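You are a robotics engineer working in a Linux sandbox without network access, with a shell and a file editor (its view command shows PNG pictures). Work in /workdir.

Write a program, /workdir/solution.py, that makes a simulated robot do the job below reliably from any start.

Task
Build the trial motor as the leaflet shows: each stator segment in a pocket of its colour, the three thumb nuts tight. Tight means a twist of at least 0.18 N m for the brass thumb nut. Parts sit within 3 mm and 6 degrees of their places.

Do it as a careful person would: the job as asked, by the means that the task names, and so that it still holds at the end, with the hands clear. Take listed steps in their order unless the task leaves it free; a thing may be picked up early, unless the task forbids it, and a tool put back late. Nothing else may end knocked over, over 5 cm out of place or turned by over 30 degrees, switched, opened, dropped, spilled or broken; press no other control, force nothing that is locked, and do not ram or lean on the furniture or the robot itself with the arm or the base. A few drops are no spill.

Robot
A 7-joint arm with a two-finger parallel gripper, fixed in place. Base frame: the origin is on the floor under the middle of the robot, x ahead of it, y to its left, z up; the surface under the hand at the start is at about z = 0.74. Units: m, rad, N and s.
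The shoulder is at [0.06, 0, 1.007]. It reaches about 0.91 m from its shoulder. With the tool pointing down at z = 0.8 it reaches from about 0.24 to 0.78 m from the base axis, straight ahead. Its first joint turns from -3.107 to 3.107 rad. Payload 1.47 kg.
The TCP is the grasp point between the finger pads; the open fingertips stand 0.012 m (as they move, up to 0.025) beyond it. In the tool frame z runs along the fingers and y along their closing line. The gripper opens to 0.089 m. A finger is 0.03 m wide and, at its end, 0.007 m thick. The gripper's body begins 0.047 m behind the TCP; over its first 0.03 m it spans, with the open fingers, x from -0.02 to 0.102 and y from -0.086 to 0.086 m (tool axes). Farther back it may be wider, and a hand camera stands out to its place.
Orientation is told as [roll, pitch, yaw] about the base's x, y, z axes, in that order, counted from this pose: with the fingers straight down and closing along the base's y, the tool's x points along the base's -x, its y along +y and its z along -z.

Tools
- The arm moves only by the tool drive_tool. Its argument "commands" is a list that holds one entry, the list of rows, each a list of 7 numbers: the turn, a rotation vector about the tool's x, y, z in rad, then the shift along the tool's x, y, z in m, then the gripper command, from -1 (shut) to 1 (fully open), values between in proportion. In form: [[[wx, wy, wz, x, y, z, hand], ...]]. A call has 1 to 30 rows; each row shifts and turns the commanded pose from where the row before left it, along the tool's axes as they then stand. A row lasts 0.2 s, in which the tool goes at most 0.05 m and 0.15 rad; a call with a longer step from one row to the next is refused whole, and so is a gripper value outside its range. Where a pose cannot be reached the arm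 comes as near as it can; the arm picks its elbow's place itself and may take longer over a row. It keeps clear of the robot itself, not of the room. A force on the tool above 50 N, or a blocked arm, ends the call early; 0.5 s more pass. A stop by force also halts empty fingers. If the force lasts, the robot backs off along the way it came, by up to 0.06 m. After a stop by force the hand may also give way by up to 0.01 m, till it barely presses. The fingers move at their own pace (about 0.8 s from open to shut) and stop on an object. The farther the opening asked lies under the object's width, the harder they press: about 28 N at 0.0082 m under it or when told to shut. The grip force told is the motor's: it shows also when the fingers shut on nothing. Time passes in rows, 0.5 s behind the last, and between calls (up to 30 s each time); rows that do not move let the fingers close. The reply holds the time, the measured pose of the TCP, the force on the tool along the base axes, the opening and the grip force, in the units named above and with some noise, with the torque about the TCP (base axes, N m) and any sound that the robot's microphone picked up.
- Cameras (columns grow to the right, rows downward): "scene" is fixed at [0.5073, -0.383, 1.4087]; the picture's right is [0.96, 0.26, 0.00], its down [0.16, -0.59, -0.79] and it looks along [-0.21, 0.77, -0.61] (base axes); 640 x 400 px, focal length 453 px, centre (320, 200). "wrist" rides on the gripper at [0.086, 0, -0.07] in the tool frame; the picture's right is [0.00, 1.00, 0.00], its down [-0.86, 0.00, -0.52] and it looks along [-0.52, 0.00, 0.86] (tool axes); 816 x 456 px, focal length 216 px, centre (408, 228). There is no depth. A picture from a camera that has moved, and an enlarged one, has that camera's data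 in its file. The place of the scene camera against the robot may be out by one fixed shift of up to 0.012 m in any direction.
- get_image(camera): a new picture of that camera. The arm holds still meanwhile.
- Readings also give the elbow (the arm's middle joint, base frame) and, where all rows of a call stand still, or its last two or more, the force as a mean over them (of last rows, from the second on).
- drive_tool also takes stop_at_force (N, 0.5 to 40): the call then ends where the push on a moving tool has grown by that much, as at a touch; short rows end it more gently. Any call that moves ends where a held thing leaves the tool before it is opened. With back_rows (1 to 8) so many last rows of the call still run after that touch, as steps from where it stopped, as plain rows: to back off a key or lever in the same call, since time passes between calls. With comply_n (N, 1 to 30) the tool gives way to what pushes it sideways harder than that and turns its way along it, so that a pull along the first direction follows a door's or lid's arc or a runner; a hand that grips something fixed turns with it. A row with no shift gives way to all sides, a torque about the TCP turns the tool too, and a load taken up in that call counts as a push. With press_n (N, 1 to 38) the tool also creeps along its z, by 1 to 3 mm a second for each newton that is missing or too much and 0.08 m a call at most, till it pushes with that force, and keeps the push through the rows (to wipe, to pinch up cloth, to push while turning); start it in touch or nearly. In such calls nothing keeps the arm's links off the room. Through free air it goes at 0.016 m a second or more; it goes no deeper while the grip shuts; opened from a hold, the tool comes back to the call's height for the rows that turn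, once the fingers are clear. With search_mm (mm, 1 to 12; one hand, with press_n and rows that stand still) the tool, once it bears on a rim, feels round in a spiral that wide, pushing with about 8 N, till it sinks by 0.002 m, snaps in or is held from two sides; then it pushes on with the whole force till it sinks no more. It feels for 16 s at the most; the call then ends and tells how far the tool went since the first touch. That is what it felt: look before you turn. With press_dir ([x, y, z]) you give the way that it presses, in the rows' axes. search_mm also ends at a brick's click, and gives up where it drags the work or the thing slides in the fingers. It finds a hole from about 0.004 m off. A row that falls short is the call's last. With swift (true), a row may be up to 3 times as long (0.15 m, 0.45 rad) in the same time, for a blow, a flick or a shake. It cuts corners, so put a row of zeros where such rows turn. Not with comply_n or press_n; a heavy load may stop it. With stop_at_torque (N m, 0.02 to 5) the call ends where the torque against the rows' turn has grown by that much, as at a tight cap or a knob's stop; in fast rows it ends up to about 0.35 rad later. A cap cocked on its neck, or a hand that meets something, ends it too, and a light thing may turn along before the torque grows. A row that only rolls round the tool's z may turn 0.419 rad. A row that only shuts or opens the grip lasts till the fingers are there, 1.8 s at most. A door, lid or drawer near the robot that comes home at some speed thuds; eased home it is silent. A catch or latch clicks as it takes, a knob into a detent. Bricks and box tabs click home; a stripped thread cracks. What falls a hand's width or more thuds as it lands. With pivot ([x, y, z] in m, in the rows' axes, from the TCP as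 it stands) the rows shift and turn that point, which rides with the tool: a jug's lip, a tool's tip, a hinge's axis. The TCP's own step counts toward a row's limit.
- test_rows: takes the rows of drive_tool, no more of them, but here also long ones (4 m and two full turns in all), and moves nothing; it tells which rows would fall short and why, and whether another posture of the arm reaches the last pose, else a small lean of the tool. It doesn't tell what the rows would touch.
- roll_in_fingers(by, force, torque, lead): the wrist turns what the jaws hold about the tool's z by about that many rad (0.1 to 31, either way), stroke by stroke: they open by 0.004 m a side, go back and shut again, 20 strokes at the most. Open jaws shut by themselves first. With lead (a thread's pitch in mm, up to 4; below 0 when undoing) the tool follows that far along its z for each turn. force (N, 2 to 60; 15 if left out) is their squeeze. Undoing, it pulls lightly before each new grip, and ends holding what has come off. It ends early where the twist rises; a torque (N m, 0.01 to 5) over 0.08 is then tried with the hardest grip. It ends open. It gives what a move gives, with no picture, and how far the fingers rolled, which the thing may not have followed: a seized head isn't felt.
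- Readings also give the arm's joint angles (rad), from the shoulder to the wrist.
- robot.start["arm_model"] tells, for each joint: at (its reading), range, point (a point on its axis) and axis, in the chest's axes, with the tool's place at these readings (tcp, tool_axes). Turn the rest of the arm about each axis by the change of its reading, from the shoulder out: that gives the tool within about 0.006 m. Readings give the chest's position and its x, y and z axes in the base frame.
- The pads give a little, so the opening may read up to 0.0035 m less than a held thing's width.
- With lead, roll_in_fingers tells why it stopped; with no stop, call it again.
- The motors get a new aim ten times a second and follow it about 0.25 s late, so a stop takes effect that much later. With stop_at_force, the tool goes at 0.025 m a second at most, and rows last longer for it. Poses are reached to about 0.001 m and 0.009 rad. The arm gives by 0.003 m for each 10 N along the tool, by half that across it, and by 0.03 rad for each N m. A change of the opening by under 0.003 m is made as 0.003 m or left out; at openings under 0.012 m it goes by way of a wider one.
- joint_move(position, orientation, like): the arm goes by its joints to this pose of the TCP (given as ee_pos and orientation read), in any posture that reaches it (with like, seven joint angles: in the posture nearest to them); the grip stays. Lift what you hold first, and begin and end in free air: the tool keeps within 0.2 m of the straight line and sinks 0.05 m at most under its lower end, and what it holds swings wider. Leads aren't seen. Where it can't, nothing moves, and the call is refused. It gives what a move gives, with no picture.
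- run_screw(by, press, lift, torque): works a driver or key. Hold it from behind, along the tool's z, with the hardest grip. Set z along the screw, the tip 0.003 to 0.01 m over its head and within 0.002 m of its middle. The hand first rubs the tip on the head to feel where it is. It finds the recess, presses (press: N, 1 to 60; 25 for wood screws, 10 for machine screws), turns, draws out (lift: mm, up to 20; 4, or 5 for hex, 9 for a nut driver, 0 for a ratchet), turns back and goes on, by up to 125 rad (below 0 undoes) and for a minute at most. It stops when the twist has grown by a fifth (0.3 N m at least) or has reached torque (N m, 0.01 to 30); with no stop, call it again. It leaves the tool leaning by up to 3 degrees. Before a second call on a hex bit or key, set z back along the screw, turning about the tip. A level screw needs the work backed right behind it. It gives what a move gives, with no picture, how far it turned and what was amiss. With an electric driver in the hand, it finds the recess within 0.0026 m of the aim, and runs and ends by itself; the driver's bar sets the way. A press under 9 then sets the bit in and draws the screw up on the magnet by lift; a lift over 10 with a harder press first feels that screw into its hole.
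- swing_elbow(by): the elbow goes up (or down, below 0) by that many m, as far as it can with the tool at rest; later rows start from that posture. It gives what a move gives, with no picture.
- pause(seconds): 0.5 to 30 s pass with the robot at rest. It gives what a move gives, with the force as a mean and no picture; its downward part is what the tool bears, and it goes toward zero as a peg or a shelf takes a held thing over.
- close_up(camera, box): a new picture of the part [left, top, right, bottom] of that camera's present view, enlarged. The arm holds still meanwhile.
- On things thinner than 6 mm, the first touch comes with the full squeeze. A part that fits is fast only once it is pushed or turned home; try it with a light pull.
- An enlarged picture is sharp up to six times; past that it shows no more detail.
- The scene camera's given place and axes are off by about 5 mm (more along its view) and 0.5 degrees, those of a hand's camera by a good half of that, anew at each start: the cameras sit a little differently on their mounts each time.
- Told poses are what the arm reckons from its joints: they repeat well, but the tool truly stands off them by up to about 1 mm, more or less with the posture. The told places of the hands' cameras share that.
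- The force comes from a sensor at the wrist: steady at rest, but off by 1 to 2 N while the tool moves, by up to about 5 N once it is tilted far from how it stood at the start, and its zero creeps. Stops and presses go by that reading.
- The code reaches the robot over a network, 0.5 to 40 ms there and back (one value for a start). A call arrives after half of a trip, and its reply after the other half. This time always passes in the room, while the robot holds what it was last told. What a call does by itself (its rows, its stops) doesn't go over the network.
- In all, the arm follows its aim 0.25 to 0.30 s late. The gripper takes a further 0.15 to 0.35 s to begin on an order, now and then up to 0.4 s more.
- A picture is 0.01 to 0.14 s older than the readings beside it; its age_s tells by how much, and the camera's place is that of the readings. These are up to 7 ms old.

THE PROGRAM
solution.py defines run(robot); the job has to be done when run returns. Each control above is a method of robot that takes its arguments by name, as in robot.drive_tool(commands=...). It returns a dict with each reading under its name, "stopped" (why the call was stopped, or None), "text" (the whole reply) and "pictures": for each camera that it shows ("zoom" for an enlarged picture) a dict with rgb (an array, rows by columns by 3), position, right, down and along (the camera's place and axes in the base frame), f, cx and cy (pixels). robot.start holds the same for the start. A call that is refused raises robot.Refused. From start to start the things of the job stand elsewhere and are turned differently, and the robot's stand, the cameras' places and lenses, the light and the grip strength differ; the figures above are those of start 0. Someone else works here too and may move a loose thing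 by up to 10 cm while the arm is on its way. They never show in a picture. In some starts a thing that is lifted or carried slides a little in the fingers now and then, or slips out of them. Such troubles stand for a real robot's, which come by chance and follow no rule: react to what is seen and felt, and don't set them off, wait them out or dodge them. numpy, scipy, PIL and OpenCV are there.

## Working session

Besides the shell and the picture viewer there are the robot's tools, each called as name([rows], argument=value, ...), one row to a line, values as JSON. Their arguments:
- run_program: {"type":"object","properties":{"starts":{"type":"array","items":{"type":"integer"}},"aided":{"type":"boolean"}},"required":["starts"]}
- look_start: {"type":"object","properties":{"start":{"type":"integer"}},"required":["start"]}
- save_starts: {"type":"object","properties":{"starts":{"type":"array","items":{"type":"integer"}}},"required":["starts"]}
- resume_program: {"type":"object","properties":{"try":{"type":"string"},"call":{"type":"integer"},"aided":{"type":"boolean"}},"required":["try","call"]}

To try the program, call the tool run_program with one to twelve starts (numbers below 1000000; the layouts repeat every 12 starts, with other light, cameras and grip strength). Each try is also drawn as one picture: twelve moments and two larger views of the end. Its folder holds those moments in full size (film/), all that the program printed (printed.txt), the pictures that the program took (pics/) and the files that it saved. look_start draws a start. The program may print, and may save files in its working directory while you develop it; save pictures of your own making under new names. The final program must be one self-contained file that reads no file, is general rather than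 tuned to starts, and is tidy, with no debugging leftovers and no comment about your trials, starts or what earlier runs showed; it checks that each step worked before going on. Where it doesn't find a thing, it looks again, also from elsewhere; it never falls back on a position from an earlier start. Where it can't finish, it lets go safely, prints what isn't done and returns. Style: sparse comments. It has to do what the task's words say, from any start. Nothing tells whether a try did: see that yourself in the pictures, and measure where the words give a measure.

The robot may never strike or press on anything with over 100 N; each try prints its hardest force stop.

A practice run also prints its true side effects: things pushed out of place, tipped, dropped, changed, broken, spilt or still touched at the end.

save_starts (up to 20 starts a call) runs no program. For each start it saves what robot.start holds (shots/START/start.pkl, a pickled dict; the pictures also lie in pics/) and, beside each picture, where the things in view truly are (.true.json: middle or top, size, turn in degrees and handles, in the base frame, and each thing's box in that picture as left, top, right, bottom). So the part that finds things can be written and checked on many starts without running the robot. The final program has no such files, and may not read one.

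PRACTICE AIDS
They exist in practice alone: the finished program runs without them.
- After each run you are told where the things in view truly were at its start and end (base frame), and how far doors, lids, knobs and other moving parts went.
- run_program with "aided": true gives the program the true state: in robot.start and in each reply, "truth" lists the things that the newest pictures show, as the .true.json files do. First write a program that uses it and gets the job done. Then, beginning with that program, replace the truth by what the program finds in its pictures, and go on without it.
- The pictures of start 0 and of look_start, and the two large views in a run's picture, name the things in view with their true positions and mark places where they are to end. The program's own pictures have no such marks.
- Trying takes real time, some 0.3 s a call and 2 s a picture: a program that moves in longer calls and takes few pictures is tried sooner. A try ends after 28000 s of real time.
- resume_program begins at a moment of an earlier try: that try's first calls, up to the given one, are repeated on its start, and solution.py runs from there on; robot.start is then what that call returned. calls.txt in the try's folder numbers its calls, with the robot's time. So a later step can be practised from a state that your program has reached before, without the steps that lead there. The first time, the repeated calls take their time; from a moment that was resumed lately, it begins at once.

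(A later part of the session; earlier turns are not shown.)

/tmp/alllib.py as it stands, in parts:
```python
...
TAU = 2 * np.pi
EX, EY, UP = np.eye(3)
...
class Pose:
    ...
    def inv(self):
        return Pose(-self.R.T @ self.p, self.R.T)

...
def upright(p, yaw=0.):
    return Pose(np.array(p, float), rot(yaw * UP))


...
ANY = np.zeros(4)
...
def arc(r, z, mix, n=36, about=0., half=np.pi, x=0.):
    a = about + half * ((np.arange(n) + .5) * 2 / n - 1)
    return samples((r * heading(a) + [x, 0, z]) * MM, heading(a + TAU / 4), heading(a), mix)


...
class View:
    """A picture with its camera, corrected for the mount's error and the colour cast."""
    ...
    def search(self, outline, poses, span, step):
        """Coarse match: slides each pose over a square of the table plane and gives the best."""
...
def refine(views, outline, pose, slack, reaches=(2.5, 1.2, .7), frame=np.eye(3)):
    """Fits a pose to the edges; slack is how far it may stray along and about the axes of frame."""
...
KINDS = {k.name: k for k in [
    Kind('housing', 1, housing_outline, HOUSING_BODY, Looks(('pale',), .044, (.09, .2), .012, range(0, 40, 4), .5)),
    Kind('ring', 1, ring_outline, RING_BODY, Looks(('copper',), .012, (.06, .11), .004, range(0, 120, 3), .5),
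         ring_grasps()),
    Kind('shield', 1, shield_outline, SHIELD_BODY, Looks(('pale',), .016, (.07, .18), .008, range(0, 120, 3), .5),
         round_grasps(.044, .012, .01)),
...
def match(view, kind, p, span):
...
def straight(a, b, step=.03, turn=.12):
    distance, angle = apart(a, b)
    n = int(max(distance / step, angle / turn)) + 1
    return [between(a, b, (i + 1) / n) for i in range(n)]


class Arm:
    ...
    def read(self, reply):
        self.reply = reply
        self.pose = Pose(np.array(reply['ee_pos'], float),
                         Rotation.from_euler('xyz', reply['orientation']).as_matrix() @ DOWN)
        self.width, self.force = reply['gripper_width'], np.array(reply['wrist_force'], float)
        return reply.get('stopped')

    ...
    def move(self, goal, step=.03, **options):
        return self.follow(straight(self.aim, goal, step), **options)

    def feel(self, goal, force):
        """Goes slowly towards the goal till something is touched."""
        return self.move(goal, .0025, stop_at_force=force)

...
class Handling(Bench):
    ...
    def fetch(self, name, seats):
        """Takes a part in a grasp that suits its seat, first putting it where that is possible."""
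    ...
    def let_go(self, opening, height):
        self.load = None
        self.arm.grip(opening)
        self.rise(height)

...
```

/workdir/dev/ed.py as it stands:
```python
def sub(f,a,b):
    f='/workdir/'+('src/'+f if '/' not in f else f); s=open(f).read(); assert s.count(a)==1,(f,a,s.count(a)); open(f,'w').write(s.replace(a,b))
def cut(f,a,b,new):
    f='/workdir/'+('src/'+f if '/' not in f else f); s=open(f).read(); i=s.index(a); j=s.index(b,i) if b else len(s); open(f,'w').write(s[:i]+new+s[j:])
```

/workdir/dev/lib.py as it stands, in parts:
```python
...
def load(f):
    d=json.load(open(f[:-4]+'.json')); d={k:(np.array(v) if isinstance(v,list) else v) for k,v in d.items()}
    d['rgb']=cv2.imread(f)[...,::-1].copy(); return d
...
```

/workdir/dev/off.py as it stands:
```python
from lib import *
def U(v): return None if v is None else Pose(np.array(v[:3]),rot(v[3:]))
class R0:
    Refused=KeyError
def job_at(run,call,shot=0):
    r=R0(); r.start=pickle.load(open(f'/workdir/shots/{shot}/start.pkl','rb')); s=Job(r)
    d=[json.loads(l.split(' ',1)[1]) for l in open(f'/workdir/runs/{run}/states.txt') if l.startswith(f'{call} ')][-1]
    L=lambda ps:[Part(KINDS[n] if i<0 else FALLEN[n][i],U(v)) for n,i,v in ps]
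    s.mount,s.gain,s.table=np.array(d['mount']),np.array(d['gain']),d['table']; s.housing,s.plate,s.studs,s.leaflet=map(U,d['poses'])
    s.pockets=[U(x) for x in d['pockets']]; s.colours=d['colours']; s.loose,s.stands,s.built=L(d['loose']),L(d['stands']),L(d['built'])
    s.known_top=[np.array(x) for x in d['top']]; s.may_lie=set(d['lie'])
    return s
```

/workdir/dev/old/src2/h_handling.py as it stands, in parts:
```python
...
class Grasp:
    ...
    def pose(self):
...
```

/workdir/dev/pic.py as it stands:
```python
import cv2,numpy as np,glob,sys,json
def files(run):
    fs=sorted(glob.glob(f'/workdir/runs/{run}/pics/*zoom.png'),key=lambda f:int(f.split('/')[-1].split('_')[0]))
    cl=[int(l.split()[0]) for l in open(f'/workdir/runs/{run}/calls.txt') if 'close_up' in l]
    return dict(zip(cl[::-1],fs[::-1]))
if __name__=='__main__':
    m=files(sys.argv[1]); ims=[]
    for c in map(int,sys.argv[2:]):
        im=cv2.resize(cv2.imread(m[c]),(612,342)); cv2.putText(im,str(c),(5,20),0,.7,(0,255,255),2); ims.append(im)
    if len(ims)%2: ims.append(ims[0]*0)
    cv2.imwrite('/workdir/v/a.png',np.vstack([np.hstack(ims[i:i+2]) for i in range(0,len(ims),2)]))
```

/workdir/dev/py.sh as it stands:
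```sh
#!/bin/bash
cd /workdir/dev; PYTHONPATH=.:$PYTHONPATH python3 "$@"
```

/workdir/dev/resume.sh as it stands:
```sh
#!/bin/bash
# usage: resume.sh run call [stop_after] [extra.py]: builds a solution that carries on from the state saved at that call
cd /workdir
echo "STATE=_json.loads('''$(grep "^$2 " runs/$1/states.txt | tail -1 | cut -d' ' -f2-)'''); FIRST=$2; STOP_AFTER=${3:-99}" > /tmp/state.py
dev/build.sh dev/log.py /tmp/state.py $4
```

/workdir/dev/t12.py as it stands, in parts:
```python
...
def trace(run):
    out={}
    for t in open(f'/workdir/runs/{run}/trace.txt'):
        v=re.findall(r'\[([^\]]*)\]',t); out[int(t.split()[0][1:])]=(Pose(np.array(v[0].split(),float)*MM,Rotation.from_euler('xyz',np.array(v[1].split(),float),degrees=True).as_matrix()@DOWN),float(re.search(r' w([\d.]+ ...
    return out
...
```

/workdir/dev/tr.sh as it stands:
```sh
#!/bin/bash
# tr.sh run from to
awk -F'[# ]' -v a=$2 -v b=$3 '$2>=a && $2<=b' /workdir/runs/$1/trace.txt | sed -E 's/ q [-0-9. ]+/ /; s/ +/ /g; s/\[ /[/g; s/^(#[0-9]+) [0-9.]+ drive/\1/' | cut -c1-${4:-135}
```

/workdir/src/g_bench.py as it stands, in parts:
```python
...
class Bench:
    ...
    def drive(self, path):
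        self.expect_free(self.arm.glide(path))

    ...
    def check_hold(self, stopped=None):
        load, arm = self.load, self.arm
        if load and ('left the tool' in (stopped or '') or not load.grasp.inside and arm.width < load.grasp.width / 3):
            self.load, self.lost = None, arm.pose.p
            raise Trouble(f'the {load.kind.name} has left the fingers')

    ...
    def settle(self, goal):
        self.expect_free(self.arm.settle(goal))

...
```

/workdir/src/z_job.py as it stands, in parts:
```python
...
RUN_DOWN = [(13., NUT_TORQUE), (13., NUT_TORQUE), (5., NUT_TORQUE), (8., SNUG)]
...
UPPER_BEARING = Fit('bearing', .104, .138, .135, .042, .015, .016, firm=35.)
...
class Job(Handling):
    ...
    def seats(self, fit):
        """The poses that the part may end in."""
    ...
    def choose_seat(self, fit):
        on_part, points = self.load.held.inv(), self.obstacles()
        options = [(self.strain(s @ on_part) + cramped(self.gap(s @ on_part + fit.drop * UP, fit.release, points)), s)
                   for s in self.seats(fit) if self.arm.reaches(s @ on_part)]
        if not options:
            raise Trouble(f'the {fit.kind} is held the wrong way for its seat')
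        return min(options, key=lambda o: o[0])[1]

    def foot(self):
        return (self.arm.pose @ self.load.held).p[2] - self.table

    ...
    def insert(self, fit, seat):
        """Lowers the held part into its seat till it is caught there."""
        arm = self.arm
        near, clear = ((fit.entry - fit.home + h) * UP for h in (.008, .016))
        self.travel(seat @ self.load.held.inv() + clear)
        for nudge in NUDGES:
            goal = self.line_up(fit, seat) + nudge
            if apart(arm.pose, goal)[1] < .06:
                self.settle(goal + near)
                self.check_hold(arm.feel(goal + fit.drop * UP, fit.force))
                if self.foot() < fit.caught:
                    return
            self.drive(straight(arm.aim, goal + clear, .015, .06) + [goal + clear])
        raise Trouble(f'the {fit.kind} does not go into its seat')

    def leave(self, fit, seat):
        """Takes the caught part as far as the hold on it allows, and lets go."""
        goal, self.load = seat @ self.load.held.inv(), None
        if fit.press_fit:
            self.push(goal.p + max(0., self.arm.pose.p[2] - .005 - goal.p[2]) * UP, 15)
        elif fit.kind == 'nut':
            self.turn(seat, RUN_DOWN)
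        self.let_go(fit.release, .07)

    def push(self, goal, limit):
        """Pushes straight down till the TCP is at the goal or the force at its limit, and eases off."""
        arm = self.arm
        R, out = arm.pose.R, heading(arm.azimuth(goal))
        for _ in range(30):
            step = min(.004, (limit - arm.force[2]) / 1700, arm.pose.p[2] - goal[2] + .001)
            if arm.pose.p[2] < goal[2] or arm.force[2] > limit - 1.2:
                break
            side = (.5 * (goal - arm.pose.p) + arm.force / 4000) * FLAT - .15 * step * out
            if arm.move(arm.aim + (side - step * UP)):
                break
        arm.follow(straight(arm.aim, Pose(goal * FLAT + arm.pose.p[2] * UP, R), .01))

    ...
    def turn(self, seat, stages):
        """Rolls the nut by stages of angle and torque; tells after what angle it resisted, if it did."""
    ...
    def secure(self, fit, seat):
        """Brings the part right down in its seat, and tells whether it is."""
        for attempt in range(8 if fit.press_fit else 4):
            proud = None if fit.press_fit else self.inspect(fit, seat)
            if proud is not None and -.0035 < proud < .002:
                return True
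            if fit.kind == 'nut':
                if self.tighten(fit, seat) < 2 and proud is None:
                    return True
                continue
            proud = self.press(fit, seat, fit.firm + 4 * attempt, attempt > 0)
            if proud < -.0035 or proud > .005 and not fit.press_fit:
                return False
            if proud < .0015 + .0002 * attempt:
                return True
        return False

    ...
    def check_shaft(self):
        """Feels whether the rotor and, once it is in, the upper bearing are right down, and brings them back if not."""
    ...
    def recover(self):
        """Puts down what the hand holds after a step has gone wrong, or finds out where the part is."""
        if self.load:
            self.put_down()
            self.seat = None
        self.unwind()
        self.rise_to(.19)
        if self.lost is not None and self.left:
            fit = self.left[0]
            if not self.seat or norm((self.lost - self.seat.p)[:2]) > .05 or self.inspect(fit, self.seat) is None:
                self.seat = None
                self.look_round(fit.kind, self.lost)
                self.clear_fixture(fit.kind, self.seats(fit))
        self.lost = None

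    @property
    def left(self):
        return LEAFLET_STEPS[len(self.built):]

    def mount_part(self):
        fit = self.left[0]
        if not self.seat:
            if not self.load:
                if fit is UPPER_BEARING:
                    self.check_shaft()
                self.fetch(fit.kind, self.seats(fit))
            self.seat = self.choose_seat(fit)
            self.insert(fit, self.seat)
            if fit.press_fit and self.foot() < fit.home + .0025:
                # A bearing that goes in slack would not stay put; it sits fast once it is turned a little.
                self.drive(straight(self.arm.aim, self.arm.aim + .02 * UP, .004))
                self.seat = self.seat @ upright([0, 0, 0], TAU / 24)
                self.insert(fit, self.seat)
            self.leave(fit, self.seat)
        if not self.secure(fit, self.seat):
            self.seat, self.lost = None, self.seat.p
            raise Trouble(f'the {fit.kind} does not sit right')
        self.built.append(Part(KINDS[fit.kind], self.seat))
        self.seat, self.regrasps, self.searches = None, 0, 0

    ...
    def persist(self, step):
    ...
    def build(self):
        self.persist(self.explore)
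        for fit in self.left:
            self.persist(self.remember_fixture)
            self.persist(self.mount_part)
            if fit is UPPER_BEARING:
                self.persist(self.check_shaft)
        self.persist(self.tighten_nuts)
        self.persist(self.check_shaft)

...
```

```bash
cd /workdir; sed -n '/^#51[5-9] /,/^#62[0-9] /p' runs/076_start1100/log.txt | cut -c1-150 | head -60; dev/tr.sh 076_start1100 528 535 200;  dev/tr.sh 076_start1100 581 588 200
```

```text
#515 t1202 turn 35.5
#518 t1204 inspect nut 0.94 high -0.3 
#522 ---- nut
#524 t1215 notice nut94(670,-168) | 1
#524 t1215 approach nut94(670,-168) lean 0.00 tw -0.4 cost 0.0 open 42 suits 1 rights () 
#529 t1223 take w25.5 F[-0.3  0.1 -0.9] q[-0.   0.  -0.4]
#531 t1228 measure_load  0.85>0.86 d[-1.8  0.8 -0. ] r[ 0.  0. -0.] w25.5 
#533 t1231 foot 105.5 F[-1.4 -1.1 -3.4]
   !! #534 roll_in_fingers the grip shut on nothing
   ~~ #534 heard: thud
   roll 3.316 2 [600.1 175.7 879. ]
#534 t1252 turn RAISES the nut is not between the fingers [600.1 175.7 879. ] w0.0
#536 t1254 inspect nut 0.16 high None 
#538 t1259 notice nut/2/83(704,194) | 1
   fit area -186 start [543.9 153.4 830.9] tilt 79
#544 t1270 find_stray none
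#544 ---- nut
#546 t1276 notice nut/2/83(704,194) | 1
#546 t1276 approach nut/2/83(704,194) lean 0.00 tw 0.3 cost 0.0 open 42 suits 0 rights () 
#550 t1284 take w26.0 F[-0.2  0.5 -0.6] q[ 0.1 -0.1  0.4]
#555 t1298 put_down nut/2/100(580,318) q[ 0.1 -0.   1.1]
   joint_move #559 [ 0.5  0.1  0.   1.7 -0.   1.3 -2. ]
#561 t1313 notice nut/2/66(580,320) | 1
#561 t1313 approach nut/2/66(580,320) lean 0.00 tw -2.1 cost 0.0 open 42 suits 0 rights (0.8,) 
#566 t1322 take w26.5 F[-0.6  0.3 -0.6] q[ 0.1 -0.  -2.1]
#572 t1338 put_down nut100(505,338) q[ 0.5  0.3 -0.4]
   joint_move #575 [ 0.6  0.1  0.   1.7 -0.   1.3  0. ]
#577 t1348 notice nut94(506,338) | 1
#577 t1348 approach nut94(506,338) lean 0.00 tw -0.0 cost 0.0 open 42 suits 1 rights () 
#582 t1356 take w26.5 F[-0.1  0.7 -0.7] q[ 0. -0. -0.]
#584 t1360 measure_load  0.85>0.85 d[-0.8  1.1  0.2] r[-0.  0.  0.] w26.5 
#586 t1363 foot 105.5 F[-2.  -0.7 -2.9]
   !! #587 roll_in_fingers the grip shut on nothing
   ~~ #587 heard: thud
   roll 3.142 2 [599.8 175.7 878.3]
#587 t1384 turn RAISES the nut is not between the fingers [599.8 175.7 878.3] w0.0
#589 t1386 inspect nut 0.14 high None 
#591 t1391 notice nut/1/88(757,194) | 1
   fit area -176 start [491.9 161.4 854.9] tilt 97
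#595 t1397 find_stray none
#595 ---- nut
#597 t1404 notice nut/1/83(757,192) | 1
#597 t1404 approach nut/1/83(757,192) lean 0.60 tw 0.3 cost 4.2 open 40 suits 0 rights () 
#601 t1412 take RAISES the nut is not between the fingers [750.4 194.5 774.3] w39.5
#602 ---- nut
#604 t1417 notice nut/1/70(756,199) | 1
#604 t1417 approach nut/1/70(756,199) lean 0.60 tw 0.3 cost 1.2 open 32 suits 0 rights () 
#608 t1425 take w16.1 F[-0.2  0.5 -0.7] q[-0.4  0.1  0.4]
#612 t1438 put_down nut/1/100(645,0) q[ 0.  0. -0.]
#614 t1443 notice  | 1
#616 t1446 notice nut/2/68(430,222) | 1
#619 t1457 notice  | 0
#621 t1461 notice  | 0
#528 1 [670. -168.7 772. ] [0. -0.1 -170. ] F [-0.3 0.4 0. ] T [-5. -2. 5.] w25.5 g28 
#529 4 [669.7 -168.7 788.6] [0. -0.1 -170.1] F [-0.3 0.1 -0.9] T [-3. -3. 3.] w25.5 g28 
#530 26 [597.5 172.2 895.6] [0.2 -0.3 -135. ] F [-0.1 0.3 -0.6] T [-7. 0. 5.] w25.5 g28 
#532 2 [599. 174.5 888.4] [0.1 0.1 -135. ] F [-0.1 0.3 -0.7] T [-6. 0. 5.] w25.5 g28 
#533 7 [599.1 174. 877.5] [0. -0.1 -135. ] F [-1.4 -1.1 -3.4] T [-8. 2. 3.] w25.5 g28 stopped in row 6: the force on the tool changed by as much as was asked; the commanded pose now lies on the row's 
#534 1252.5 roll_ 0 [600.1 175.7 879. ] [-0.1 -0.2 -144.9] F [-0.3 0.2 0. ] T [-6. -2. 3.] w0.0 g22 the grip shut on nothing
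#535 4 [600.2 176.3 930.9] [-0.1 -0.2 -144.9] F [-0.2 0.2 -0.2] T [-5. -1. 3.] w0.0 g22 
#581 1 [506.6 338.3 772. ] [-0.4 -0.1 -141.8] F [-0.3 0.4 0.1] T [-9. -1. 5.] w26.5 g28 
#582 4 [506.3 338.1 788.9] [-0.4 -0.1 -141.8] F [-0.1 0.7 -0.7] T [-13. 0. 4.] w26.5 g28 
#583 17 [598.6 173.2 896.4] [0.1 0.1 -164.9] F [-0.1 0.5 -0.6] T [-10. 0. 5.] w26.5 g28 
#585 2 [599.8 173.9 888.8] [0.1 0.1 -164.9] F [-0.2 0.6 -0.5] T [-12. -1. 4.] w26.5 g28 
#586 7 [598.7 173. 877.7] [0.1 -0.2 -164.9] F [-2. -0.7 -2.9] T [-16. 5. 5.] w25.5 g28 stopped in row 6: the force on the tool changed by as much as was asked; the commanded pose now lies on the row's
#587 1384.4 roll_ 0 [599.8 175.7 878.3] [0.3 -0.4 -165.5] F [0. 0.5 -0.3] T [-10. 1. 5.] w0.0 g23 the grip shut on nothing
#588 4 [600. 176.1 930.6] [0.3 -0.3 -165.4] F [-0.2 0.6 -0.6] T [-12. -3. 4.] w0.0 g23 
```

```bash
cd /workdir; echo "--- force stops"; for f in runs/0{4,5,6,7}*/log.txt; do grep -H "passed its limit" $f | grep RAISES | sed -E 's/runs\///; s/\/log.txt:/ /; s/the arm was stopped: stopped in//; s/the force on the tool passed its limit//' | cut -c1-90; grep -H "passed its limit" $f | grep '!!' | sed -E 's/runs\///; s/\/log.txt:/ /; s/the force on the tool passed its limit//' | cut -c1-80; done | grep '!!' ; echo "--- touches 0N"; grep -h "press proud.*rotor 0N" runs/0*/log.txt | wc -l; echo "--- bearing presses >3mm"; grep -H "press proud.*bearing [1-9]" runs/0{4,5,6,7}*/log.txt | awk '{if ($5>3) print $1,$5,$7}' | sed -E 's/runs\///; s/\/log.txt:/ /' | awk '{a[$1]=a[$1]" "$3"@"$4} END{for(k in a) print k,a[k]}' | sort
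```

```text
--- force stops
042_start16    !! #203 drive_tool stopped in row 1:  at 50 N (the readings are f
045_start1006    !! #62 drive_tool stopped in row 1:  at 50 N (the readings are 
050_start1040    !! #181 drive_tool stopped in row 1:  at 50 N (the readings are
055_start1050    !! #556 drive_tool stopped in row 1:  at 50 N (the readings are
062_start1049    !! #66 drive_tool stopped in row 13:  at 58 N (the readings are
062_start1056    !! #84 drive_tool stopped in row 1:  at 158 N (the readings are
075_start1097    !! #423 drive_tool stopped in row 8:  at 56 N (the readings are
076_start1102    !! #461 drive_tool stopped in row 1:  at 89 N (the readings are
--- touches 0N
160
--- bearing presses >3mm
062_start1054  18.4@35N
076_start1105  26.1@35N 25.0@39N 24.5@43N 24.0@47N 24.2@51N 23.2@55N 24.3@59N 22.8@63N
```

```bash
cd /workdir; cat > dev/s5.py <<'EOF'
import glob,re,numpy as np
np.set_printoptions(suppress=True,precision=1,linewidth=170)
R=[]
for f in sorted(glob.glob('/workdir/runs/0[4-7]*/log.txt')):
    L=open(f).read().split('\n')
    for i,l in enumerate(L):
        m=re.match(r'#(\d+) t\d+ foot (10[0-7]\.\d) F\[(.*)\]',l)
        if m and i+1<len(L) and ('roll' in L[i+1]):
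            nxt=' '.join(L[i+1:i+9]); res=re.search(r'turn (RAISES|None|[\d.]+)',nxt)
            if res: R.append((f.split('/')[-2],int(m[1]),float(m[2]),np.array(m[3].split(),float),res[1]))
print(len(R))
F=np.array([r[3] for r in R]); foot=np.array([r[2] for r in R]); bad=np.array([r[4]=='RAISES' for r in R])
print('foot',np.percentile(foot,[0,5,25,50,75,95,100])); print('Fz',np.percentile(F[:,2],[0,2,5,25,50,95])); print('Fxy',np.percentile(np.hypot(F[:,0],F[:,1]),[50,75,90,95,98,100]))
for r in R:
    if r[4]=='RAISES' or r[3][2]<-1.5: print(*r)
print('None',sum(r[4]=='None' for r in R))
EOF
python3 dev/s5.py; sed -n '/^#62[0-9] /,$p' runs/076_start1100/log.txt | cut -c1-130 | grep -E "foot|measure|turn|inspect" | head
```

```text
321
foot [104.4 105.3 105.6 105.7 106.  106.7 107.1]
Fz [-3.4 -2.2 -1.5  0.   0.3  1.4]
Fxy [0.7 1.1 1.6 2.1 2.7 4.6]
045_start1011 637 106.7 [ 0.9 -0.2 -2. ] 36.2
046_start1012 606 106.1 [ 0.8  0.1 -2.1] 37.6
046_start1017 545 105.7 [ 0.2 -0.4  1.9] RAISES
047_start1018 846 106.0 [-0.3 -0.1 -2. ] 37.5
047_start1019 712 106.7 [ 0.3  1.2 -1.8] 39.0
049_start1025 872 106.8 [ 2.6  0.6 -1.6] 38.2
051_start1048 642 106.5 [ 1.3  0.  -1.8] 36.7
051_start1049 602 105.6 [ 1.8  2.  -3.1] RAISES
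061_start1050 559 106.0 [ 0.6  0.8 -2. ] 35.3
067_start1056 747 106.5 [-1.3 -1.4 -2.8] 36.8
067_start1060 606 106.0 [ 0.6  0.4 -1.6] 34.4
068_start1065 585 106.5 [ 0.7  0.8 -2.5] 32.5
072_start1079 782 106.6 [ 2.3  0.8 -2.4] 37.1
073_start1078 618 104.8 [ 0.7  2.1 -2.3] 37.1
075_start1087 746 105.7 [ 0.  -0.2 -1.8] 37.2
076_start1100 533 105.5 [-1.4 -1.1 -3.4] RAISES
076_start1100 586 105.5 [-2.  -0.7 -2.9] RAISES
None 1
#668 t1551 measure_load  0.88>0.88 d[-1.5  0.7  0.1] r[-0.   0.1  0. ] w26.0 
#670 t1554 foot 105.5 F[-0.1  0.5  0. ]
#677 t1720 turn 36.5
#680 t1723 inspect nut 0.82 high -0.9 
#684 t1753 turn 1.5
#692 t1788 turn 2.1
#698 t1810 turn 0.5
#704 t1832 turn 0.4
#712 t1855 turn 0.0
#718 t1877 turn 0.3
```

```bash
cd /workdir; dev/tr.sh 062_start1056 78 86 150; grep -E "^#460 " runs/076_start1102/trace.txt; grep -E "^ *(459|460|461) " runs/076_start1102/calls.txt | cut -c1-200
```

```text
#78 1 [307.1 449.3 866.9] [-0.1 -0.2 179.8] F [0. 0. -0.1] T [1. -1. -4.] w0.0 g21 
#79 7 [308.6 449.1 829.3] [0. -0.2 179.8] F [0.1 0. 0. ] T [2. -2. -2.] w0.0 g21 
#80 2 [307.7 449.8 829.4] [0.1 0.3 179.8] F [0.1 0. -0.1] T [-1. 0. -3.] w0.0 g21 
#81 13 [308.4 450.1 802.6] [0.1 0.2 179.8] F [0. -0.1 0.8] T [1. 0. -2.] w0.0 g20 stopped in row 13: the force on the tool changed by as much as was a
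#82 1 [308.4 450. 802.5] [-0.1 0.2 179.8] F [-1. -1.5 7.3] T [-3. 9. 0.] w0.0 g22 
#83 1 [308.3 450. 802.5] [-0.2 0.2 179.8] F [-1. -3.1 14.2] T [-10. 14. 4.] w0.0 g22 
#84 1 [309.6 453.8 802.7] [-0.4 0.2 179.8] F [-0.3 -1. 1.7] T [-1. 2. -2.] w0.0 g21 stopped in row 1: the force on the tool passed its limit at 158 N 
#85 1 [307.5 450.7 802.7] [-0.2 0.2 179.8] F [-0.4 1. 1.9] T [3. 2. -5.] w0.0 g21 
#86 2 [307.8 449.8 807.4] [-0.1 0.3 179.8] F [0.3 0.1 -0.2] T [-1. 2. -3.] w0.0 g21 
#460 814.8 drive 26 [449.3 451.5 911.6] [  0.9   0.1 -60.1] F [1.1 0.6 2.8] T [2. 6. 5.] w0.0 g23 q 1.07 0.47 -0.26 1.59 0.13 1.08 -1.31 stopped in row 26: the force on the tool changed by as much as was asked; the commanded pose now lies on the row's line, as far along as the tool got
459 809.0 s drive_tool
460 814.8 s drive_tool
461 815.3 s drive_tool
```

```bash
cd /workdir; cat > dev/t7.py <<'EOF'
from off import *
from pic import files
import os
from multiprocessing import Pool
def one(run):
    try:
        m=files(run); st=[int(l.split()[0]) for l in open(f'/workdir/runs/{run}/states.txt')]
        s=job_at(run,st[-1])
        if len(s.built)<17: return []
    except Exception: return []
    L=open(f'/workdir/runs/{run}/log.txt').read()
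    c0=[int(x) for x in re.findall(r'#(\d+) ---- nut',L)]
    if not c0: return []
    out=[]; seat=s.built[16].pose; rs=s.built[10].pose
    for c in [c for c in sorted(m) if c0[0]-6<c<=c0[0]]:
        v=View(load(m[c]),s.mount,s.gain)
        row=[]
        for ol,se in ((KINDS['bearing'].outline,seat),(lambda eye:arc(5.6,117.6,ANY,24),rs)):
            r=max((refine([v],ol,se+h*UP,(.0004,.0004,.003,.004,.004,.02)) for h in np.arange(0,.012,.004)),key=lambda f:f[0])
            row+=[r[0],(r[1].p[2]-se.p[2])*1e3]
        out.append((run,c,np.array(row)))
    return out
runs=[os.path.basename(r) for r in sorted(glob.glob('/workdir/runs/07[356]_*'))]
for r in Pool(2).map(one,runs):
    if r: print(r[0][0],*[x[2] for x in r])
EOF
dev/py.sh t7.py
```

```text
073_start1078 [ 0.92  0.67  0.75 -0.62] [0.71 1.43 0.54 3.23]
075_start1087 [ 0.94 -0.34  0.75 -0.28] [ 0.76 -0.98  0.54  3.56]
075_start1088 [ 0.72 -0.42  0.54  3.22] [ 0.76  0.46  0.71 -0.44]
075_start1089 [ 0.92  0.42  0.79 -0.49] [ 0.74 -0.74  0.42  0.17]
075_start1090 [ 0.75 -0.18  0.46 -0.08] [ 0.78  1.06  0.62 -0.35]
075_start1091 [ 0.71 -1.    0.46  3.38] [ 0.93 -0.74  0.54 -0.61]
075_start1092 [ 0.85 -1.04  0.5   3.83] [ 0.94 -0.18  0.67 -0.98]
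075_start1093 [ 0.89 -1.42  0.67 -1.16] [ 0.65 -0.36  0.5   3.74]
075_start1094 [ 0.91 -0.78  0.71 -0.69] [ 0.69 -1.11  0.67 -1.07]
075_start1095 [ 0.66 -0.47  0.42  3.5 ] [ 0.73 -0.21  0.46 -0.22]
075_start1096 [ 0.69 -1.05  0.38  0.2 ] [ 0.8  -0.62  0.79 -0.94]
075_start1097 [ 0.93 -0.84  0.71 -1.14] [ 0.62 -0.44  0.42  3.6 ]
075_start1098 [0.92 0.2  0.71 0.22] [ 0.72 -0.17  0.5   0.22]
076_start1099 [ 0.65 -0.31  0.54 -1.11] [ 0.71  1.05  0.54 -0.29]
076_start1100 [ 0.92 -1.2   0.46  3.38] [ 0.69  0.12  0.58 -0.91]
076_start1101 [ 0.91 -0.25  0.75 -0.32] [ 0.65 -0.83  0.54  0.97]
076_start1102 [ 0.95 -0.31  0.92 -0.64] [ 0.73 -1.01  0.46  0.24]
076_start1103 [ 0.94 -0.98  0.71 -1.5 ] [ 0.72 -0.23  0.54  3.55]
076_start1104 [ 0.82 -0.87  0.5   0.23] [ 0.94  0.12  0.75 -0.13]
076_start1105 [ 0.7  -0.78  0.5  -1.21] [ 0.73 -0.63  0.62 -1.25]
076_start1106 [ 0.64 -0.78  0.46  3.7 ] [ 0.75  0.39  0.46 -0.06]
076_start1107 [ 0.75 -1.42  0.54 -0.68] [ 0.9  -0.94  0.67 -0.44]
076_start1108 [ 0.93 -0.78  0.75 -1.47] [ 0.8  -0.3   0.5   3.65]
076_start1109 [ 0.94 -1.15  0.79 -1.32] [ 0.7  -0.01  0.54  3.19]
076_start1110 [ 0.94 -1.48  0.67 -1.09] [ 0.67 -0.29  0.75 -1.36]
```

```bash
cd /workdir; cat > dev/s6.py <<'EOF'
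import glob,re,json,numpy as np,os
np.set_printoptions(suppress=True,precision=1,linewidth=200)
def tr(run):
    T={}
    for l in open(f'/workdir/runs/{run}/trace.txt'):
        m=re.match(r'#(\d+) \S+ (\S+) (\d+) \[(.*?)\] \[(.*?)\] F \[(.*?)\] T \[(.*?)\] w([\d.]+)',l)
        if m: T[int(m[1])]=(np.array(m[4].split(),float),np.array(m[5].split(),float),np.array(m[6].split(),float),float(m[8]))
    return T
rows=[]
for d in sorted(glob.glob('/workdir/runs/07[256]_*')+glob.glob('/workdir/runs/06[78]_*')):
    run=os.path.basename(d); st=int(run.split('start')[1]); T=tr(run); L=open(d+'/log.txt').read()
    th=json.load(open(f'/workdir/shots/{st%12}/pics/000_scene.true.json'))['things']
    first=L[:L.index('---- red')]
    takes=[int(x) for x in re.findall(r'#(\d+) t\d+ take ',first)]
    if len(takes)!=1 or 'RAISES' in first: continue
    c=takes[0]; p,o,_,_=T[c]
    bs=[t for t in th if 'bearing' in t['name']]; key=[k for k in bs[0] if 'turn' in k][0]
    b=min(bs,key=lambda t:np.hypot(*(np.array(t['middle'][:2])*1e3-p[:2])))
    H=[t for t in th if 'housing' in t['name']][0]
    feet=re.findall(r'#(\d+) t\d+ foot ([\d.]+)',first); cf=int(feet[-1][0])
    rel=(b[key]+T[cf][1][2]-o[2]-H[key])%30
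    pushes=[int(x) for x in re.findall(r'#(\d+) t\d+ push',first)]
    prof=[(round(T[k][0][2]-T[cf][0][2],1),round(T[k][2][2])) for k in range(cf+1,pushes[-1]) if k in T and T[k][2][2]>3]
    rows.append((st%12,run,round(rel,1),[f[1] for f in feet][::2],' '.join('%g:%d'%x for x in prof)))
for r in sorted(rows): print(*r)
EOF
python3 dev/s6.py | cut -c1-190
```

```text
Traceback (most recent call last):
  File "/workdir/dev/s6.py", line 17, in <module>
    bs=[t for t in th if 'bearing' in t['name']]; key=[k for k in bs[0] if 'turn' in k][0]
                                                      ~~~~~~~~~~~~~~~~~~~~~~~~~~~~~~~~~^^^
IndexError: list index out of range
```

```bash
cd /workdir; python3 -c "
import json
t=json.load(open('shots/0/pics/000_scene.true.json'))['things']
print([x for x in t if 'bearing' in x['name']][0]); print([x for x in t if 'housing' in x['name']][0])"
```

```text
{'name': 'motor bearing', 'centre': [0.02, 0.504, 0.748], 'size': [0.032, 0.032, 0.016], 'yaw': 162.0, 'tilt': 0, 'foot_top_z': [0.74, 0.756], 'box': [220, 167, 233, 179]}
{'name': 'trial motor housing', 'centre': [0.308, 0.449, 0.794], 'size': [0.18, 0.18, 0.108], 'yaw': -45.0, 'tilt': 0, 'foot_top_z': [0.74, 0.848], 'box': [278, 155, 380, 239]}
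```

```bash
cd /workdir; sed -i "s/key=\[k for k in bs\[0\] if 'turn' in k\]\[0\]/key='yaw'/; s/t\['middle'\]/t['centre']/" dev/s6.py; python3 dev/s6.py | cut -c1-170
```

```text
0 067_start1056 10.9 ['27.2'] 0:7 -1.2:12 -1.3:12 -1.3:15 4.8:7 4.8:13 3.5:18 3:22 0.6:24 0.5:31 0.5:38 0.5:42 0.5:43 0.5:44
0 068_start1068 16.1 ['26.9'] 0:6 -1:10 -1.5:14 5:7 4.9:14 3.8:18 1.9:20 1.8:28 1.7:33 1.7:39 1.7:42 1.7:43
0 072_start1080 5.6 ['25.8'] -0.1:5 -0.5:12 -1.3:12 -2.3:13 -2.4:15 4.6:6 4.6:14 3.6:18 2.6:23 2.6:30 2.6:36 2.6:42 2.6:43 2.6:44
0 075_start1092 16.3 ['22.0', '27.7'] -0.1:7 -0.4:14 -0.5:13 -2.7:12 -2.7:14 -2.8:16 2.8:8 2.4:14 1.7:17 1.3:24 -0.6:25 -0.7:32 -0.7:38 -0.7:43 -0.7:43
0 076_start1104 11.3 ['26.5'] -0.1:6 -1.5:10 -2.3:14 -2.3:14 3.8:8 3.7:14 1.5:17 1.5:23 1.6:29 1.6:35 1.5:41 1.6:43 1.6:43 1.7:44
1 067_start1057 17.0 ['22.3', '26.0'] 0:8 -1.6:11 -1.6:13 -2.4:14 2.7:7 2.6:14 1.2:18 1.2:23 1.2:30 1.2:36 1.2:42 1.2:42 1.3:43
1 068_start1069 15.8 ['22.1', '27.4'] 0:7 -0.9:13 -3.7:8 -4.5:11 -5:12 -5:15 2:7 1.2:10 0.8:16 0.3:22 0.3:28 0.3:34 0.3:41 0.3:44
1 072_start1081 16.1 ['22.2', '27.0'] 0:5 -1:12 -1.1:13 -1.2:15 4.6:8 4.5:14 3:18 2.2:22 0.8:27 0.8:32 0.7:40 0.7:44
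1 075_start1093 17.3 ['22.1', '27.5'] 0:8 -0.8:12 -4.4:8 -4.6:10 -5.4:13 1.1:6 0.3:10 -0.2:16 -0.2:22 -0.2:29 -0.2:34 -0.2:40 -0.2:43
1 076_start1105 0.6 ['27.4'] 0.9:8 0.9:15 0.9:21 0.9:29 0.9:34 0.9:42 0.9:42 0.8:42 0.8:44
2 067_start1058 10.6 ['27.8'] 0:8 -1.6:11 -3.5:11 -4.8:14 3.8:8 1.8:10 0.4:14 0.3:20 0:26 0:32 0:39 0:44
2 068_start1070 12.4 ['27.7'] 0:8 -0.3:14 5.8:6 4.1:9 4:17 2:20 1.9:27 0.1:29 0:36 0:43 0:43
2 072_start1082 4.2 ['25.7'] 0:7 -1.6:10 -2:14 -2.5:14 -2.9:14 -3.2:14 3.1:8 3:14 2.8:22 2.8:27 2.8:34 2.8:40 2.8:44
2 075_start1094 13.3 ['27.7'] 0:8 -0.2:12 -0.4:15 6.2:7 6.1:14 1.1:11 0.6:17 0.1:24 0.1:30 -0.1:36 -0.1:43
3 067_start1059 20.0 ['25.9'] 0:8 -1.6:10 -2:14 4.3:7 4.2:13 2.1:16 2.1:22 2.1:29 2.1:36 2.1:42 2.1:42 2.1:43
3 068_start1071 23.9 ['26.5'] 0:5 -0.7:10 -1.2:13 -1.4:14 4.6:7 4.5:13 3.5:18 1.6:22 1.6:28 1.6:34 1.6:40 1.6:42 1.6:42 1.6:44
3 072_start1083 11.5 ['26.6'] 0:5 -1.2:10 -1.4:15 5.2:8 5.1:14 2.9:17 1.9:22 1.1:26 1.1:33 1.1:40 1.1:43
3 075_start1095 18.2 ['25.8'] 0:7 -1.9:10 -2.1:14 3.3:7 3:14 1.1:15 1.1:24 1.1:30 1.1:35 1.1:42 1.1:41 1.1:45
3 076_start1107 9.8 ['27.6'] 0:8 -0.2:13 -0.2:14 -0.7:14 -3:12 -3.1:14 4.1:7 3.8:13 2.8:18 2.8:24 0.7:24 0.6:34 0.6:39 0.6:42 0.5:44
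4 067_start1060 8.0 ['27.7'] 0:7 -0.6:12 -2.9:10 -4.2:16 3.2:5 1.6:8 0.9:12 0.2:18 0.1:23 0.1:29 0.1:34 0.1:41 0.1:43
4 072_start1084 20.8 ['27.7'] -0.1:7 -2.7:10 -4.6:12 -4.6:13 -4.7:15 2.6:6 1.1:8 -0.6:11 -0.9:16 -0.9:22 -1:28 -1:33 -1:40 -1:42 -1:43
4 075_start1096 22.9 ['27.7'] -0.1:6 -2.9:8 -3:12 -4.2:13 -4.2:15 1.3:6 0.7:12 0.6:16 -0.9:20 -0.9:27 -0.9:32 -0.9:38 -0.9:43
4 076_start1108 19.3 ['27.7'] 0:7 -1:12 -2.9:11 -3:14 4.2:6 3:9 2.9:15 1.9:20 0.8:24 0.7:30 0.7:36 0.7:41 0.7:43
5 067_start1061 5.2 ['27.9'] 0:6 -0.2:11 -2.9:10 -2.9:14 -3:15 3.6:6 3.5:12 2.7:16 2.2:20 0.7:24 0.7:28 0.7:34 0.7:39 0.7:42 0.7:42 0.7:45
5 068_start1073 20.1 ['27.2'] -1.5:11 -1.6:12 -1.6:16 4.9:6 4.8:12 4.6:17 3.1:21 2.9:24 1.2:27 1.2:33 1.1:39 1.1:42 1.1:44
5 072_start1085 15.0 ['21.7', '26.0'] -0.2:11 -1.7:10 -2.8:14 3.8:7 3.7:12 2.9:16 1.9:19 1.9:24 1.9:30 1.9:36 1.9:40 1.9:43
5 075_start1097 13.7 ['22.2', '28.0'] -0.4:5 -0.4:11 -0.5:12 -1.3:13 -1.4:15 5.7:6 5.5:10 2.1:12 1.8:16 0.6:20 -0.3:24 -0.3:30 -0.4:35 -0.4:40 -0.4:42 -0.4:43
5 076_start1109 13.6 ['21.9', '27.7'] 0:6 -0.1:11 -0.4:13 -1.5:8 -3.7:15 3.3:5 2.2:8 2.1:14 2.1:21 1:23 0.2:26 0.2:32 0.2:38 0.2:42 0.2:43
6 067_start1062 16.6 ['27.2'] -0.1:7 -1.7:11 -1.7:14 4.5:7 4.5:13 3.9:18 2.5:22 0.8:25 0.6:30 0.5:37 0.5:43
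6 068_start1074 11.1 ['27.7'] 0:8 -1.7:8 -2.7:15 4.2:7 3:10 2.4:16 2.3:21 0.4:23 0.4:29 0.4:35 0.4:41 0.4:43
6 072_start1086 12.7 ['27.7'] 0:8 -0.1:14 5.8:5 5.8:14 5.6:19 1.5:16 1.4:25 0:26 -0.1:33 -0.2:39 -0.2:43
6 075_start1098 8.1 ['28.0'] -0.1:7 -0.2:11 -1.3:14 4.6:6 3.1:11 2.4:14 1:17 -0.7:20 -0.7:27 -0.7:33 -0.7:38 -0.8:44
6 076_start1110 3.4 ['27.0'] -0.1:6 -1.7:9 -7.2:14 0.4:6 0.3:13 0.3:19 0.3:24 0.3:30 0.3:36 0.3:41 0.3:42 0.3:44
7 068_start1063 14.6 ['27.8'] 0:7 -0.2:13 -0.6:13 -0.9:14 6:6 4.5:9 4.4:15 2.2:17 1.7:22 0.2:26 0.1:32 0.1:38 0.1:42 0.1:43 0.1:44
7 072_start1075 12.8 ['27.9'] 0:7 -0.6:11 -3.3:9 -3.3:14 -3.4:15 3.3:6 1.7:10 1.5:14 1.2:21 -0.6:24 -0.6:29 -0.6:35 -0.6:41 -0.6:44
7 076_start1099 19.4 ['26.7'] 0:6 -1.2:9 -1.2:14 5.5:7 5.5:12 4.3:17 3.4:21 1.4:24 1.3:29 1.2:36 1.1:42 1.1:41 1.2:44
8 068_start1064 16.5 ['28.1'] -0.1:7 -2.1:10 -5.1:8 2.5:6 0.8:9 -0.4:13 -0.4:18 -0.4:25 -0.5:32 -0.5:37 -0.4:43 -0.4:44
8 072_start1076 9.5 ['26.9'] 0:5 -1.3:10 -1.4:14 5:6 4.8:14 3.7:17 2.8:20 0.6:25 0.6:32 0.5:37 0.5:44
8 075_start1088 10.2 ['28.0'] 0:7 -0.5:13 -0.7:14 4.6:6 3.6:10 3.5:18 1.4:20 0.5:24 -0.5:29 -0.6:34 -0.6:41 -0.6:44
8 076_start1100 12.1 ['27.7'] 0:8 -1:12 -4.4:8 -4.9:12 -4.9:11 -4.9:14 -5.4:15 1.9:6 1.2:12 0.6:16 0.5:22 0.5:29 0.5:34 0.5:41 0.5:43
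9 068_start1065 23.7 ['27.7'] -0.1:8 -0.7:12 -4:9 -4:12 -4.1:15 3.5:7 1.7:9 1.7:16 1.7:22 0.2:26 0.1:32 0.1:38 0.1:44
9 072_start1077 22.7 ['27.7'] 0:8 -1.3:12 -3.3:9 -3.4:15 3:8 2.2:14 1.8:20 1.2:24 -0.7:27 -0.8:34 -0.9:40 -0.9:43 -0.9:44
9 075_start1089 25.6 ['25.7'] -1.8:8 -2.3:12 -3.1:12 -4:14 2.5:7 2.3:13 2.3:21 2.3:25 2.3:32 2.3:38 2.3:43
9 076_start1101 24.5 ['26.9'] 0:5 -1.3:10 -1.8:15 4.4:7 3.7:12 3.5:19 2.4:23 2:29 0.6:32 0.5:39 0.5:43
10 068_start1066 4.3 ['27.1'] 0:6 -1.7:9 -1.8:14 4:6 4:12 3.6:17 1.9:19 0.9:23 0.4:28 0.4:33 0.4:37 0.2:42 0.2:44
10 072_start1078 8.0 ['27.6'] -0.1:6 -0.2:12 -0.9:13 -1.5:13 -3.9:11 -6.2:11 -0.3:6 -0.3:12 -0.3:16 -0.3:22 -0.3:28 -0.3:33 -0.3:39 -0.3:42 -0.4:43
10 075_start1090 6.7 ['27.2'] 0:6 -1.1:8 -1.3:14 -2.5:14 -3.3:13 -3.4:14 2.9:7 2.9:12 2.7:17 1:20 0.8:25 0.8:30 0.8:35 0.8:40 0.8:42 0.8:43
10 076_start1102 0.9 ['27.2'] 0:7 0:13 0:18 0:23 0:29 0:33 0:38 0:42 0.1:42 0.1:46
11 068_start1067 3.3 ['26.7'] 0:4 -0.9:9 -1.3:14 -1.4:15 5.5:7 5.4:12 5.3:18 2.9:21 2.9:25 1.6:30 1.6:35 1.6:41 1.6:43 1.6:45
11 072_start1079 7.6 ['27.9'] 0:6 -0.1:13 -0.6:12 -1.1:14 3.2:5 2.7:10 2.5:15 0.8:19 0.7:24 0.6:30 0.6:36 0.6:41 0.6:42 0.6:44
11 075_start1091 9.1 ['27.5'] -0.1:4 -1.7:8 -1.7:15 4.9:6 4.8:13 4.6:19 2.5:22 2:26 0.5:29 0.5:36 0.5:41 0.5:43
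```

```bash
cd /workdir; for r in 076_start1102 076_start1105 072_start1078 076_start1110; do c=$(grep -m1 " foot " runs/$r/log.txt | sed -E 's/#([0-9]+).*/\1/'); echo "== $r $c"; dev/tr.sh $r $((c-1)) $((c+9)) 100; done
```

```text
== 076_start1102 54
#53 2 [449. 449.8 827.4] [-0.1 0.1 180. ] F [0.3 0.1 -0.6] T [-2. 5. -1.] w30.7 g28 
#54 13 [449.4 450. 802.2] [-0.1 0.1 180. ] F [0.2 0. -0.6] T [-1. 5. -1.] w30.7 g28 stopped in row 1
#55 1 [449.3 449. 798.7] [-0.1 0.1 180. ] F [0.5 0.3 -0.4] T [-4. 6. 0.] w30.7 g28 
#56 1 [449.3 448.7 796.6] [-0.1 0.1 180. ] F [0.2 0.1 0.8] T [-4. 3. 1.] w30.7 g28 
#57 1 [449.3 448.7 796.6] [-0.1 0.1 180. ] F [0.2 0.2 0.3] T [-3. 1. 1.] w30.7 g28 
#58 1 [449. 449.4 796.7] [-0.1 0.1 -180. ] F [0.2 2.1 -0.2] T [3. 0. 0.] w40.0 g0 
#59 5 [449.4 449.4 866.9] [-0.1 0.1 180. ] F [0.2 0.3 -0.1] T [-4. 4. -1.] w40.3 g0 
#60 1 [449.4 449.4 866.9] [-0.1 0.1 180. ] F [0.1 0.2 -0.1] T [-2. 2. -1.] w0.0 g20 
#61 7 [447.8 449.1 829.7] [-0.1 0.1 180. ] F [0.2 0.1 -0.2] T [-1. 2. -1.] w0.0 g21 
#62 13 [447.9 449.2 802.3] [-0.1 0.1 180. ] F [0.4 0.1 0.2] T [0. 5. -1.] w0.0 g21 stopped in row 13
#63 1 [448. 449.3 802.2] [-0.1 0. 180. ] F [-1.9 -2.2 7.1] T [-10. 17. 2.] w0.0 g22 
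== 076_start1105 55
#54 2 [535.1 149.2 825. ] [0.3 0.2 134.7] F [0. 0. -0.8] T [0. 1. 1.] w30.8 g28 
#55 13 [534.7 149.1 800.7] [0.3 0.1 134.7] F [-1.3 1. 0.9] T [3. 4. -1.] w30.8 g28 stopped in row 13
#56 1 [533.3 149.2 796.2] [0.3 0.1 134.8] F [-0.1 1.1 -0.9] T [10. -1. -1.] w30.8 g28 
#57 1 [534.5 149.5 794.9] [0.3 0.1 134.7] F [-0.7 0.5 -0.4] T [2. 2. 0.] w30.8 g28 
#58 1 [534.5 149.5 794.8] [0.3 0.1 134.7] F [-0.9 0.3 -0.6] T [3. -4. 1.] w30.8 g28 
#59 1 [535.4 148.6 795.4] [0.3 0.2 134.7] F [1.6 0.2 0.4] T [3. -1. 3.] w40.0 g0 
#60 5 [535.2 148.1 864.9] [0.3 0.1 134.7] F [-0.1 -0.3 -0.4] T [4. -1. 1.] w40.4 g0 
#61 1 [535.2 148.2 865. ] [0.3 0.1 134.7] F [-0.3 -0.3 0. ] T [4. -4. 1.] w0.0 g20 
#62 7 [533.5 149.6 828. ] [-0.3 -0.1 135.1] F [-0.2 -0.2 0. ] T [3. -3. 1.] w0.0 g21 
#63 2 [534.3 149.8 829.3] [0.3 0.2 135.1] F [0.2 0.1 0.2] T [-1. 3. 1.] w0.0 g20 
#64 13 [534.3 150.2 801.7] [0.3 0.1 135.2] F [-0.2 -0.3 0.1] T [5. -3. 1.] w0.0 g20 stopped in row 1
== 072_start1078 53
#52 2 [450.1 448.7 827.2] [-0.2 0. 180. ] F [0. 0.2 -0.7] T [-3. -1. -1.] w31.7 g28 
#53 13 [449.6 449.2 802.4] [-0.2 0. 180. ] F [0. 0.5 0.2] T [2. -3. 5.] w31.7 g28 stopped in row 13:
#54 1 [449.6 449.2 802.3] [-0.2 0.1 180. ] F [-1.2 -0.8 6.1] T [-10. 4. 1.] w31.7 g28 
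#55 1 [449.4 449.1 802.2] [-0.5 0.3 -180. ] F [-2.8 -1.1 11.5] T [-7. 1. -1.] w31.7 g28 
#56 1 [448.7 449.1 801.5] [-0.6 0.4 -180. ] F [-2.4 -2.1 13.2] T [-1. 1. 2.] w31.7 g27 
#57 1 [448.4 449. 800.9] [-0.7 0.4 -179.9] F [-2.9 -1.5 13.1] T [1. 0. 4.] w31.7 g28 
#58 1 [447.4 449. 798.5] [-0.7 0.3 -179.8] F [-2.7 -0.1 10.7] T [2. 7. 4.] w31.7 g28 
#59 1 [448.1 448. 796.2] [-0.6 0.3 -179.8] F [-1.1 -0.1 10.9] T [-5. 7. 6.] w31.3 g28 
#60 1 [448.2 448.2 796.2] [-0.2 0. -179.9] F [-1.8 -1.6 1.7] T [11. 4. 7.] w31.3 g28 
#61 1 [449.4 449.4 796.3] [-0.3 0. 179.7] F [0.7 1.8 -0.6] T [3. -1. 2.] w40.0 g0 
#62 5 [448.8 449.1 866.6] [-0.3 0. 179.6] F [0. 0.1 0. ] T [-1. 0. -1.] w40.3 g0 
== 076_start1110 53
#52 2 [378.1 449.1 827.4] [-0.1 -0.5 179.9] F [0.1 -0.2 -0.5] T [3. 2. -1.] w31.4 g28 
#53 13 [378.8 449.9 802.2] [-0.1 -0.5 179.9] F [0.1 -0.1 0. ] T [9. -2. 0.] w31.4 g27 stopped in row
#54 1 [378.7 449.8 802.1] [-0.3 -0.3 179.9] F [-0.5 -1.1 6. ] T [-1. 3. 0.] w31.4 g28 
#55 1 [378.6 449.4 800.5] [-0.5 -0.2 179.9] F [0.3 -0.4 9.1] T [3. 3. -1.] w31.4 g28 
#56 1 [377.8 448.3 795. ] [-0.2 -0.3 179.9] F [-1.5 -2.4 13.9] T [-18. -18. 1.] w30.7 g27 
#57 1 [378. 449.2 795.2] [-0.1 -0.4 179.9] F [0.2 -0.4 0.7] T [-2. 0. -1.] w30.7 g28 
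#58 1 [378. 449.2 795.1] [0. -0.4 179.8] F [0.2 -0.5 -0.1] T [1. 3. -1.] w39.6 g0 
#59 5 [377.5 449.1 865. ] [-0.1 -0.4 179.9] F [0.2 -0.2 -0.2] T [3. 2. -1.] w40.3 g0 
#60 1 [377.6 449. 864.9] [-0.1 -0.4 179.8] F [0.2 -0.2 -0.1] T [4. 2. -1.] w0.0 g21 
#61 7 [377.9 448.7 829.3] [-0.1 0.1 -179.6] F [0. -0.1 -0.1] T [1. 0. 0.] w0.0 g21 
#62 2 [377.8 449.7 829.2] [-0.1 0.1 179.8] F [0.2 -0.2 0.2] T [3. 3. -1.] w0.0 g21 
```

```bash
cd /workdir/dev; cat > e1.py <<'EOF'
from ed import *
sub('z_job.py', '''                self.settle(goal + near)
                self.check_hold(arm.feel(goal + fit.drop * UP, fit.force))
                if self.foot() < fit.caught:
                    return
''', '''                self.settle(goal + near)
                free = arm.force[2]
                self.check_hold(arm.feel(goal + fit.drop * UP, fit.force))
                wedged = fit.kind == 'nut' and arm.force[2] < free - 1.5
                if self.foot() < fit.caught and not wedged:
                    return
''')
cut('z_job.py', '''    def leave(self, fit, seat):''', '''    def push(self''', '''    def start_bearing(self, fit):
        """Pushes a caught bearing in as far as the hold allows; one that gives to a light pull is turned and set anew."""
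        arm = self.arm
        for tries_left in (2, 1, 0):
            goal = (self.seat @ self.load.held.inv()).p
            self.push(goal + max(0., arm.pose.p[2] - .005 - goal[2]) * UP, 15)
            if not tries_left or self.foot() > fit.home + .0025 or arm.move(arm.aim + .007 * UP, .001, stop_at_force=3):
                return
            self.drive(straight(arm.aim, arm.aim + .015 * UP, .004))
            self.seat = self.seat @ upright([0, 0, 0], TAU / 24)
            self.insert(fit, self.seat)

''')
cut('z_job.py', '''            if not self.load:
                if fit is UPPER_BEARING:''', '''        if not self.secure(fit, self.seat):''', '''            if not self.load:
                self.fetch(fit.kind, self.seats(fit))
            self.seat = self.choose_seat(fit)
            self.insert(fit, self.seat)
            if fit.press_fit:
                self.start_bearing(fit)
            self.load = None
            if fit.kind == 'nut':
                self.turn(self.seat, RUN_DOWN)
            self.let_go(fit.release, .07)
''')
sub('z_job.py', '''        self.lost = None

    @property''', '''        self.lost = None
        if self.left[:1] == [UPPER_BEARING] and not self.seat and not self.load:
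            self.check_shaft()

    @property''')
sub('z_job.py', '''        for fit in self.left:
            self.persist(self.remember_fixture)
            self.persist(self.mount_part)
            if fit is UPPER_BEARING:
                self.persist(self.check_shaft)
''', '''        while self.left:
            self.persist(self.remember_fixture)
            self.persist(self.mount_part)
''')
sub('z_job.py', '''proud > .005 and not fit.press_fit:''', '''proud > .005 and (attempt > 2 or not fit.press_fit):''')
EOF
python3 e1.py; cd ..; grep -n "leave\|'foot'\|foot " dev/log.py | head; dev/resume.sh 076_start1102 $(head -1 runs/076_start1102/states.txt | cut -d' ' -f1) 1; head -1 runs/076_start1102/states.txt | cut -d' ' -f1;  head -1 runs/076_start1105/states.txt | cut -d' ' -f1; head -1 runs/076_start1110/states.txt | cut -d' ' -f1; head -1 runs/072_start1078/states.txt | cut -d' ' -f1
```

```text
63:_wrap(Job,'foot',lambda s,r,b:'%.1f F%s'%(r*1e3,s.arm.force))
2125 solution.py
42
42
41
40
```

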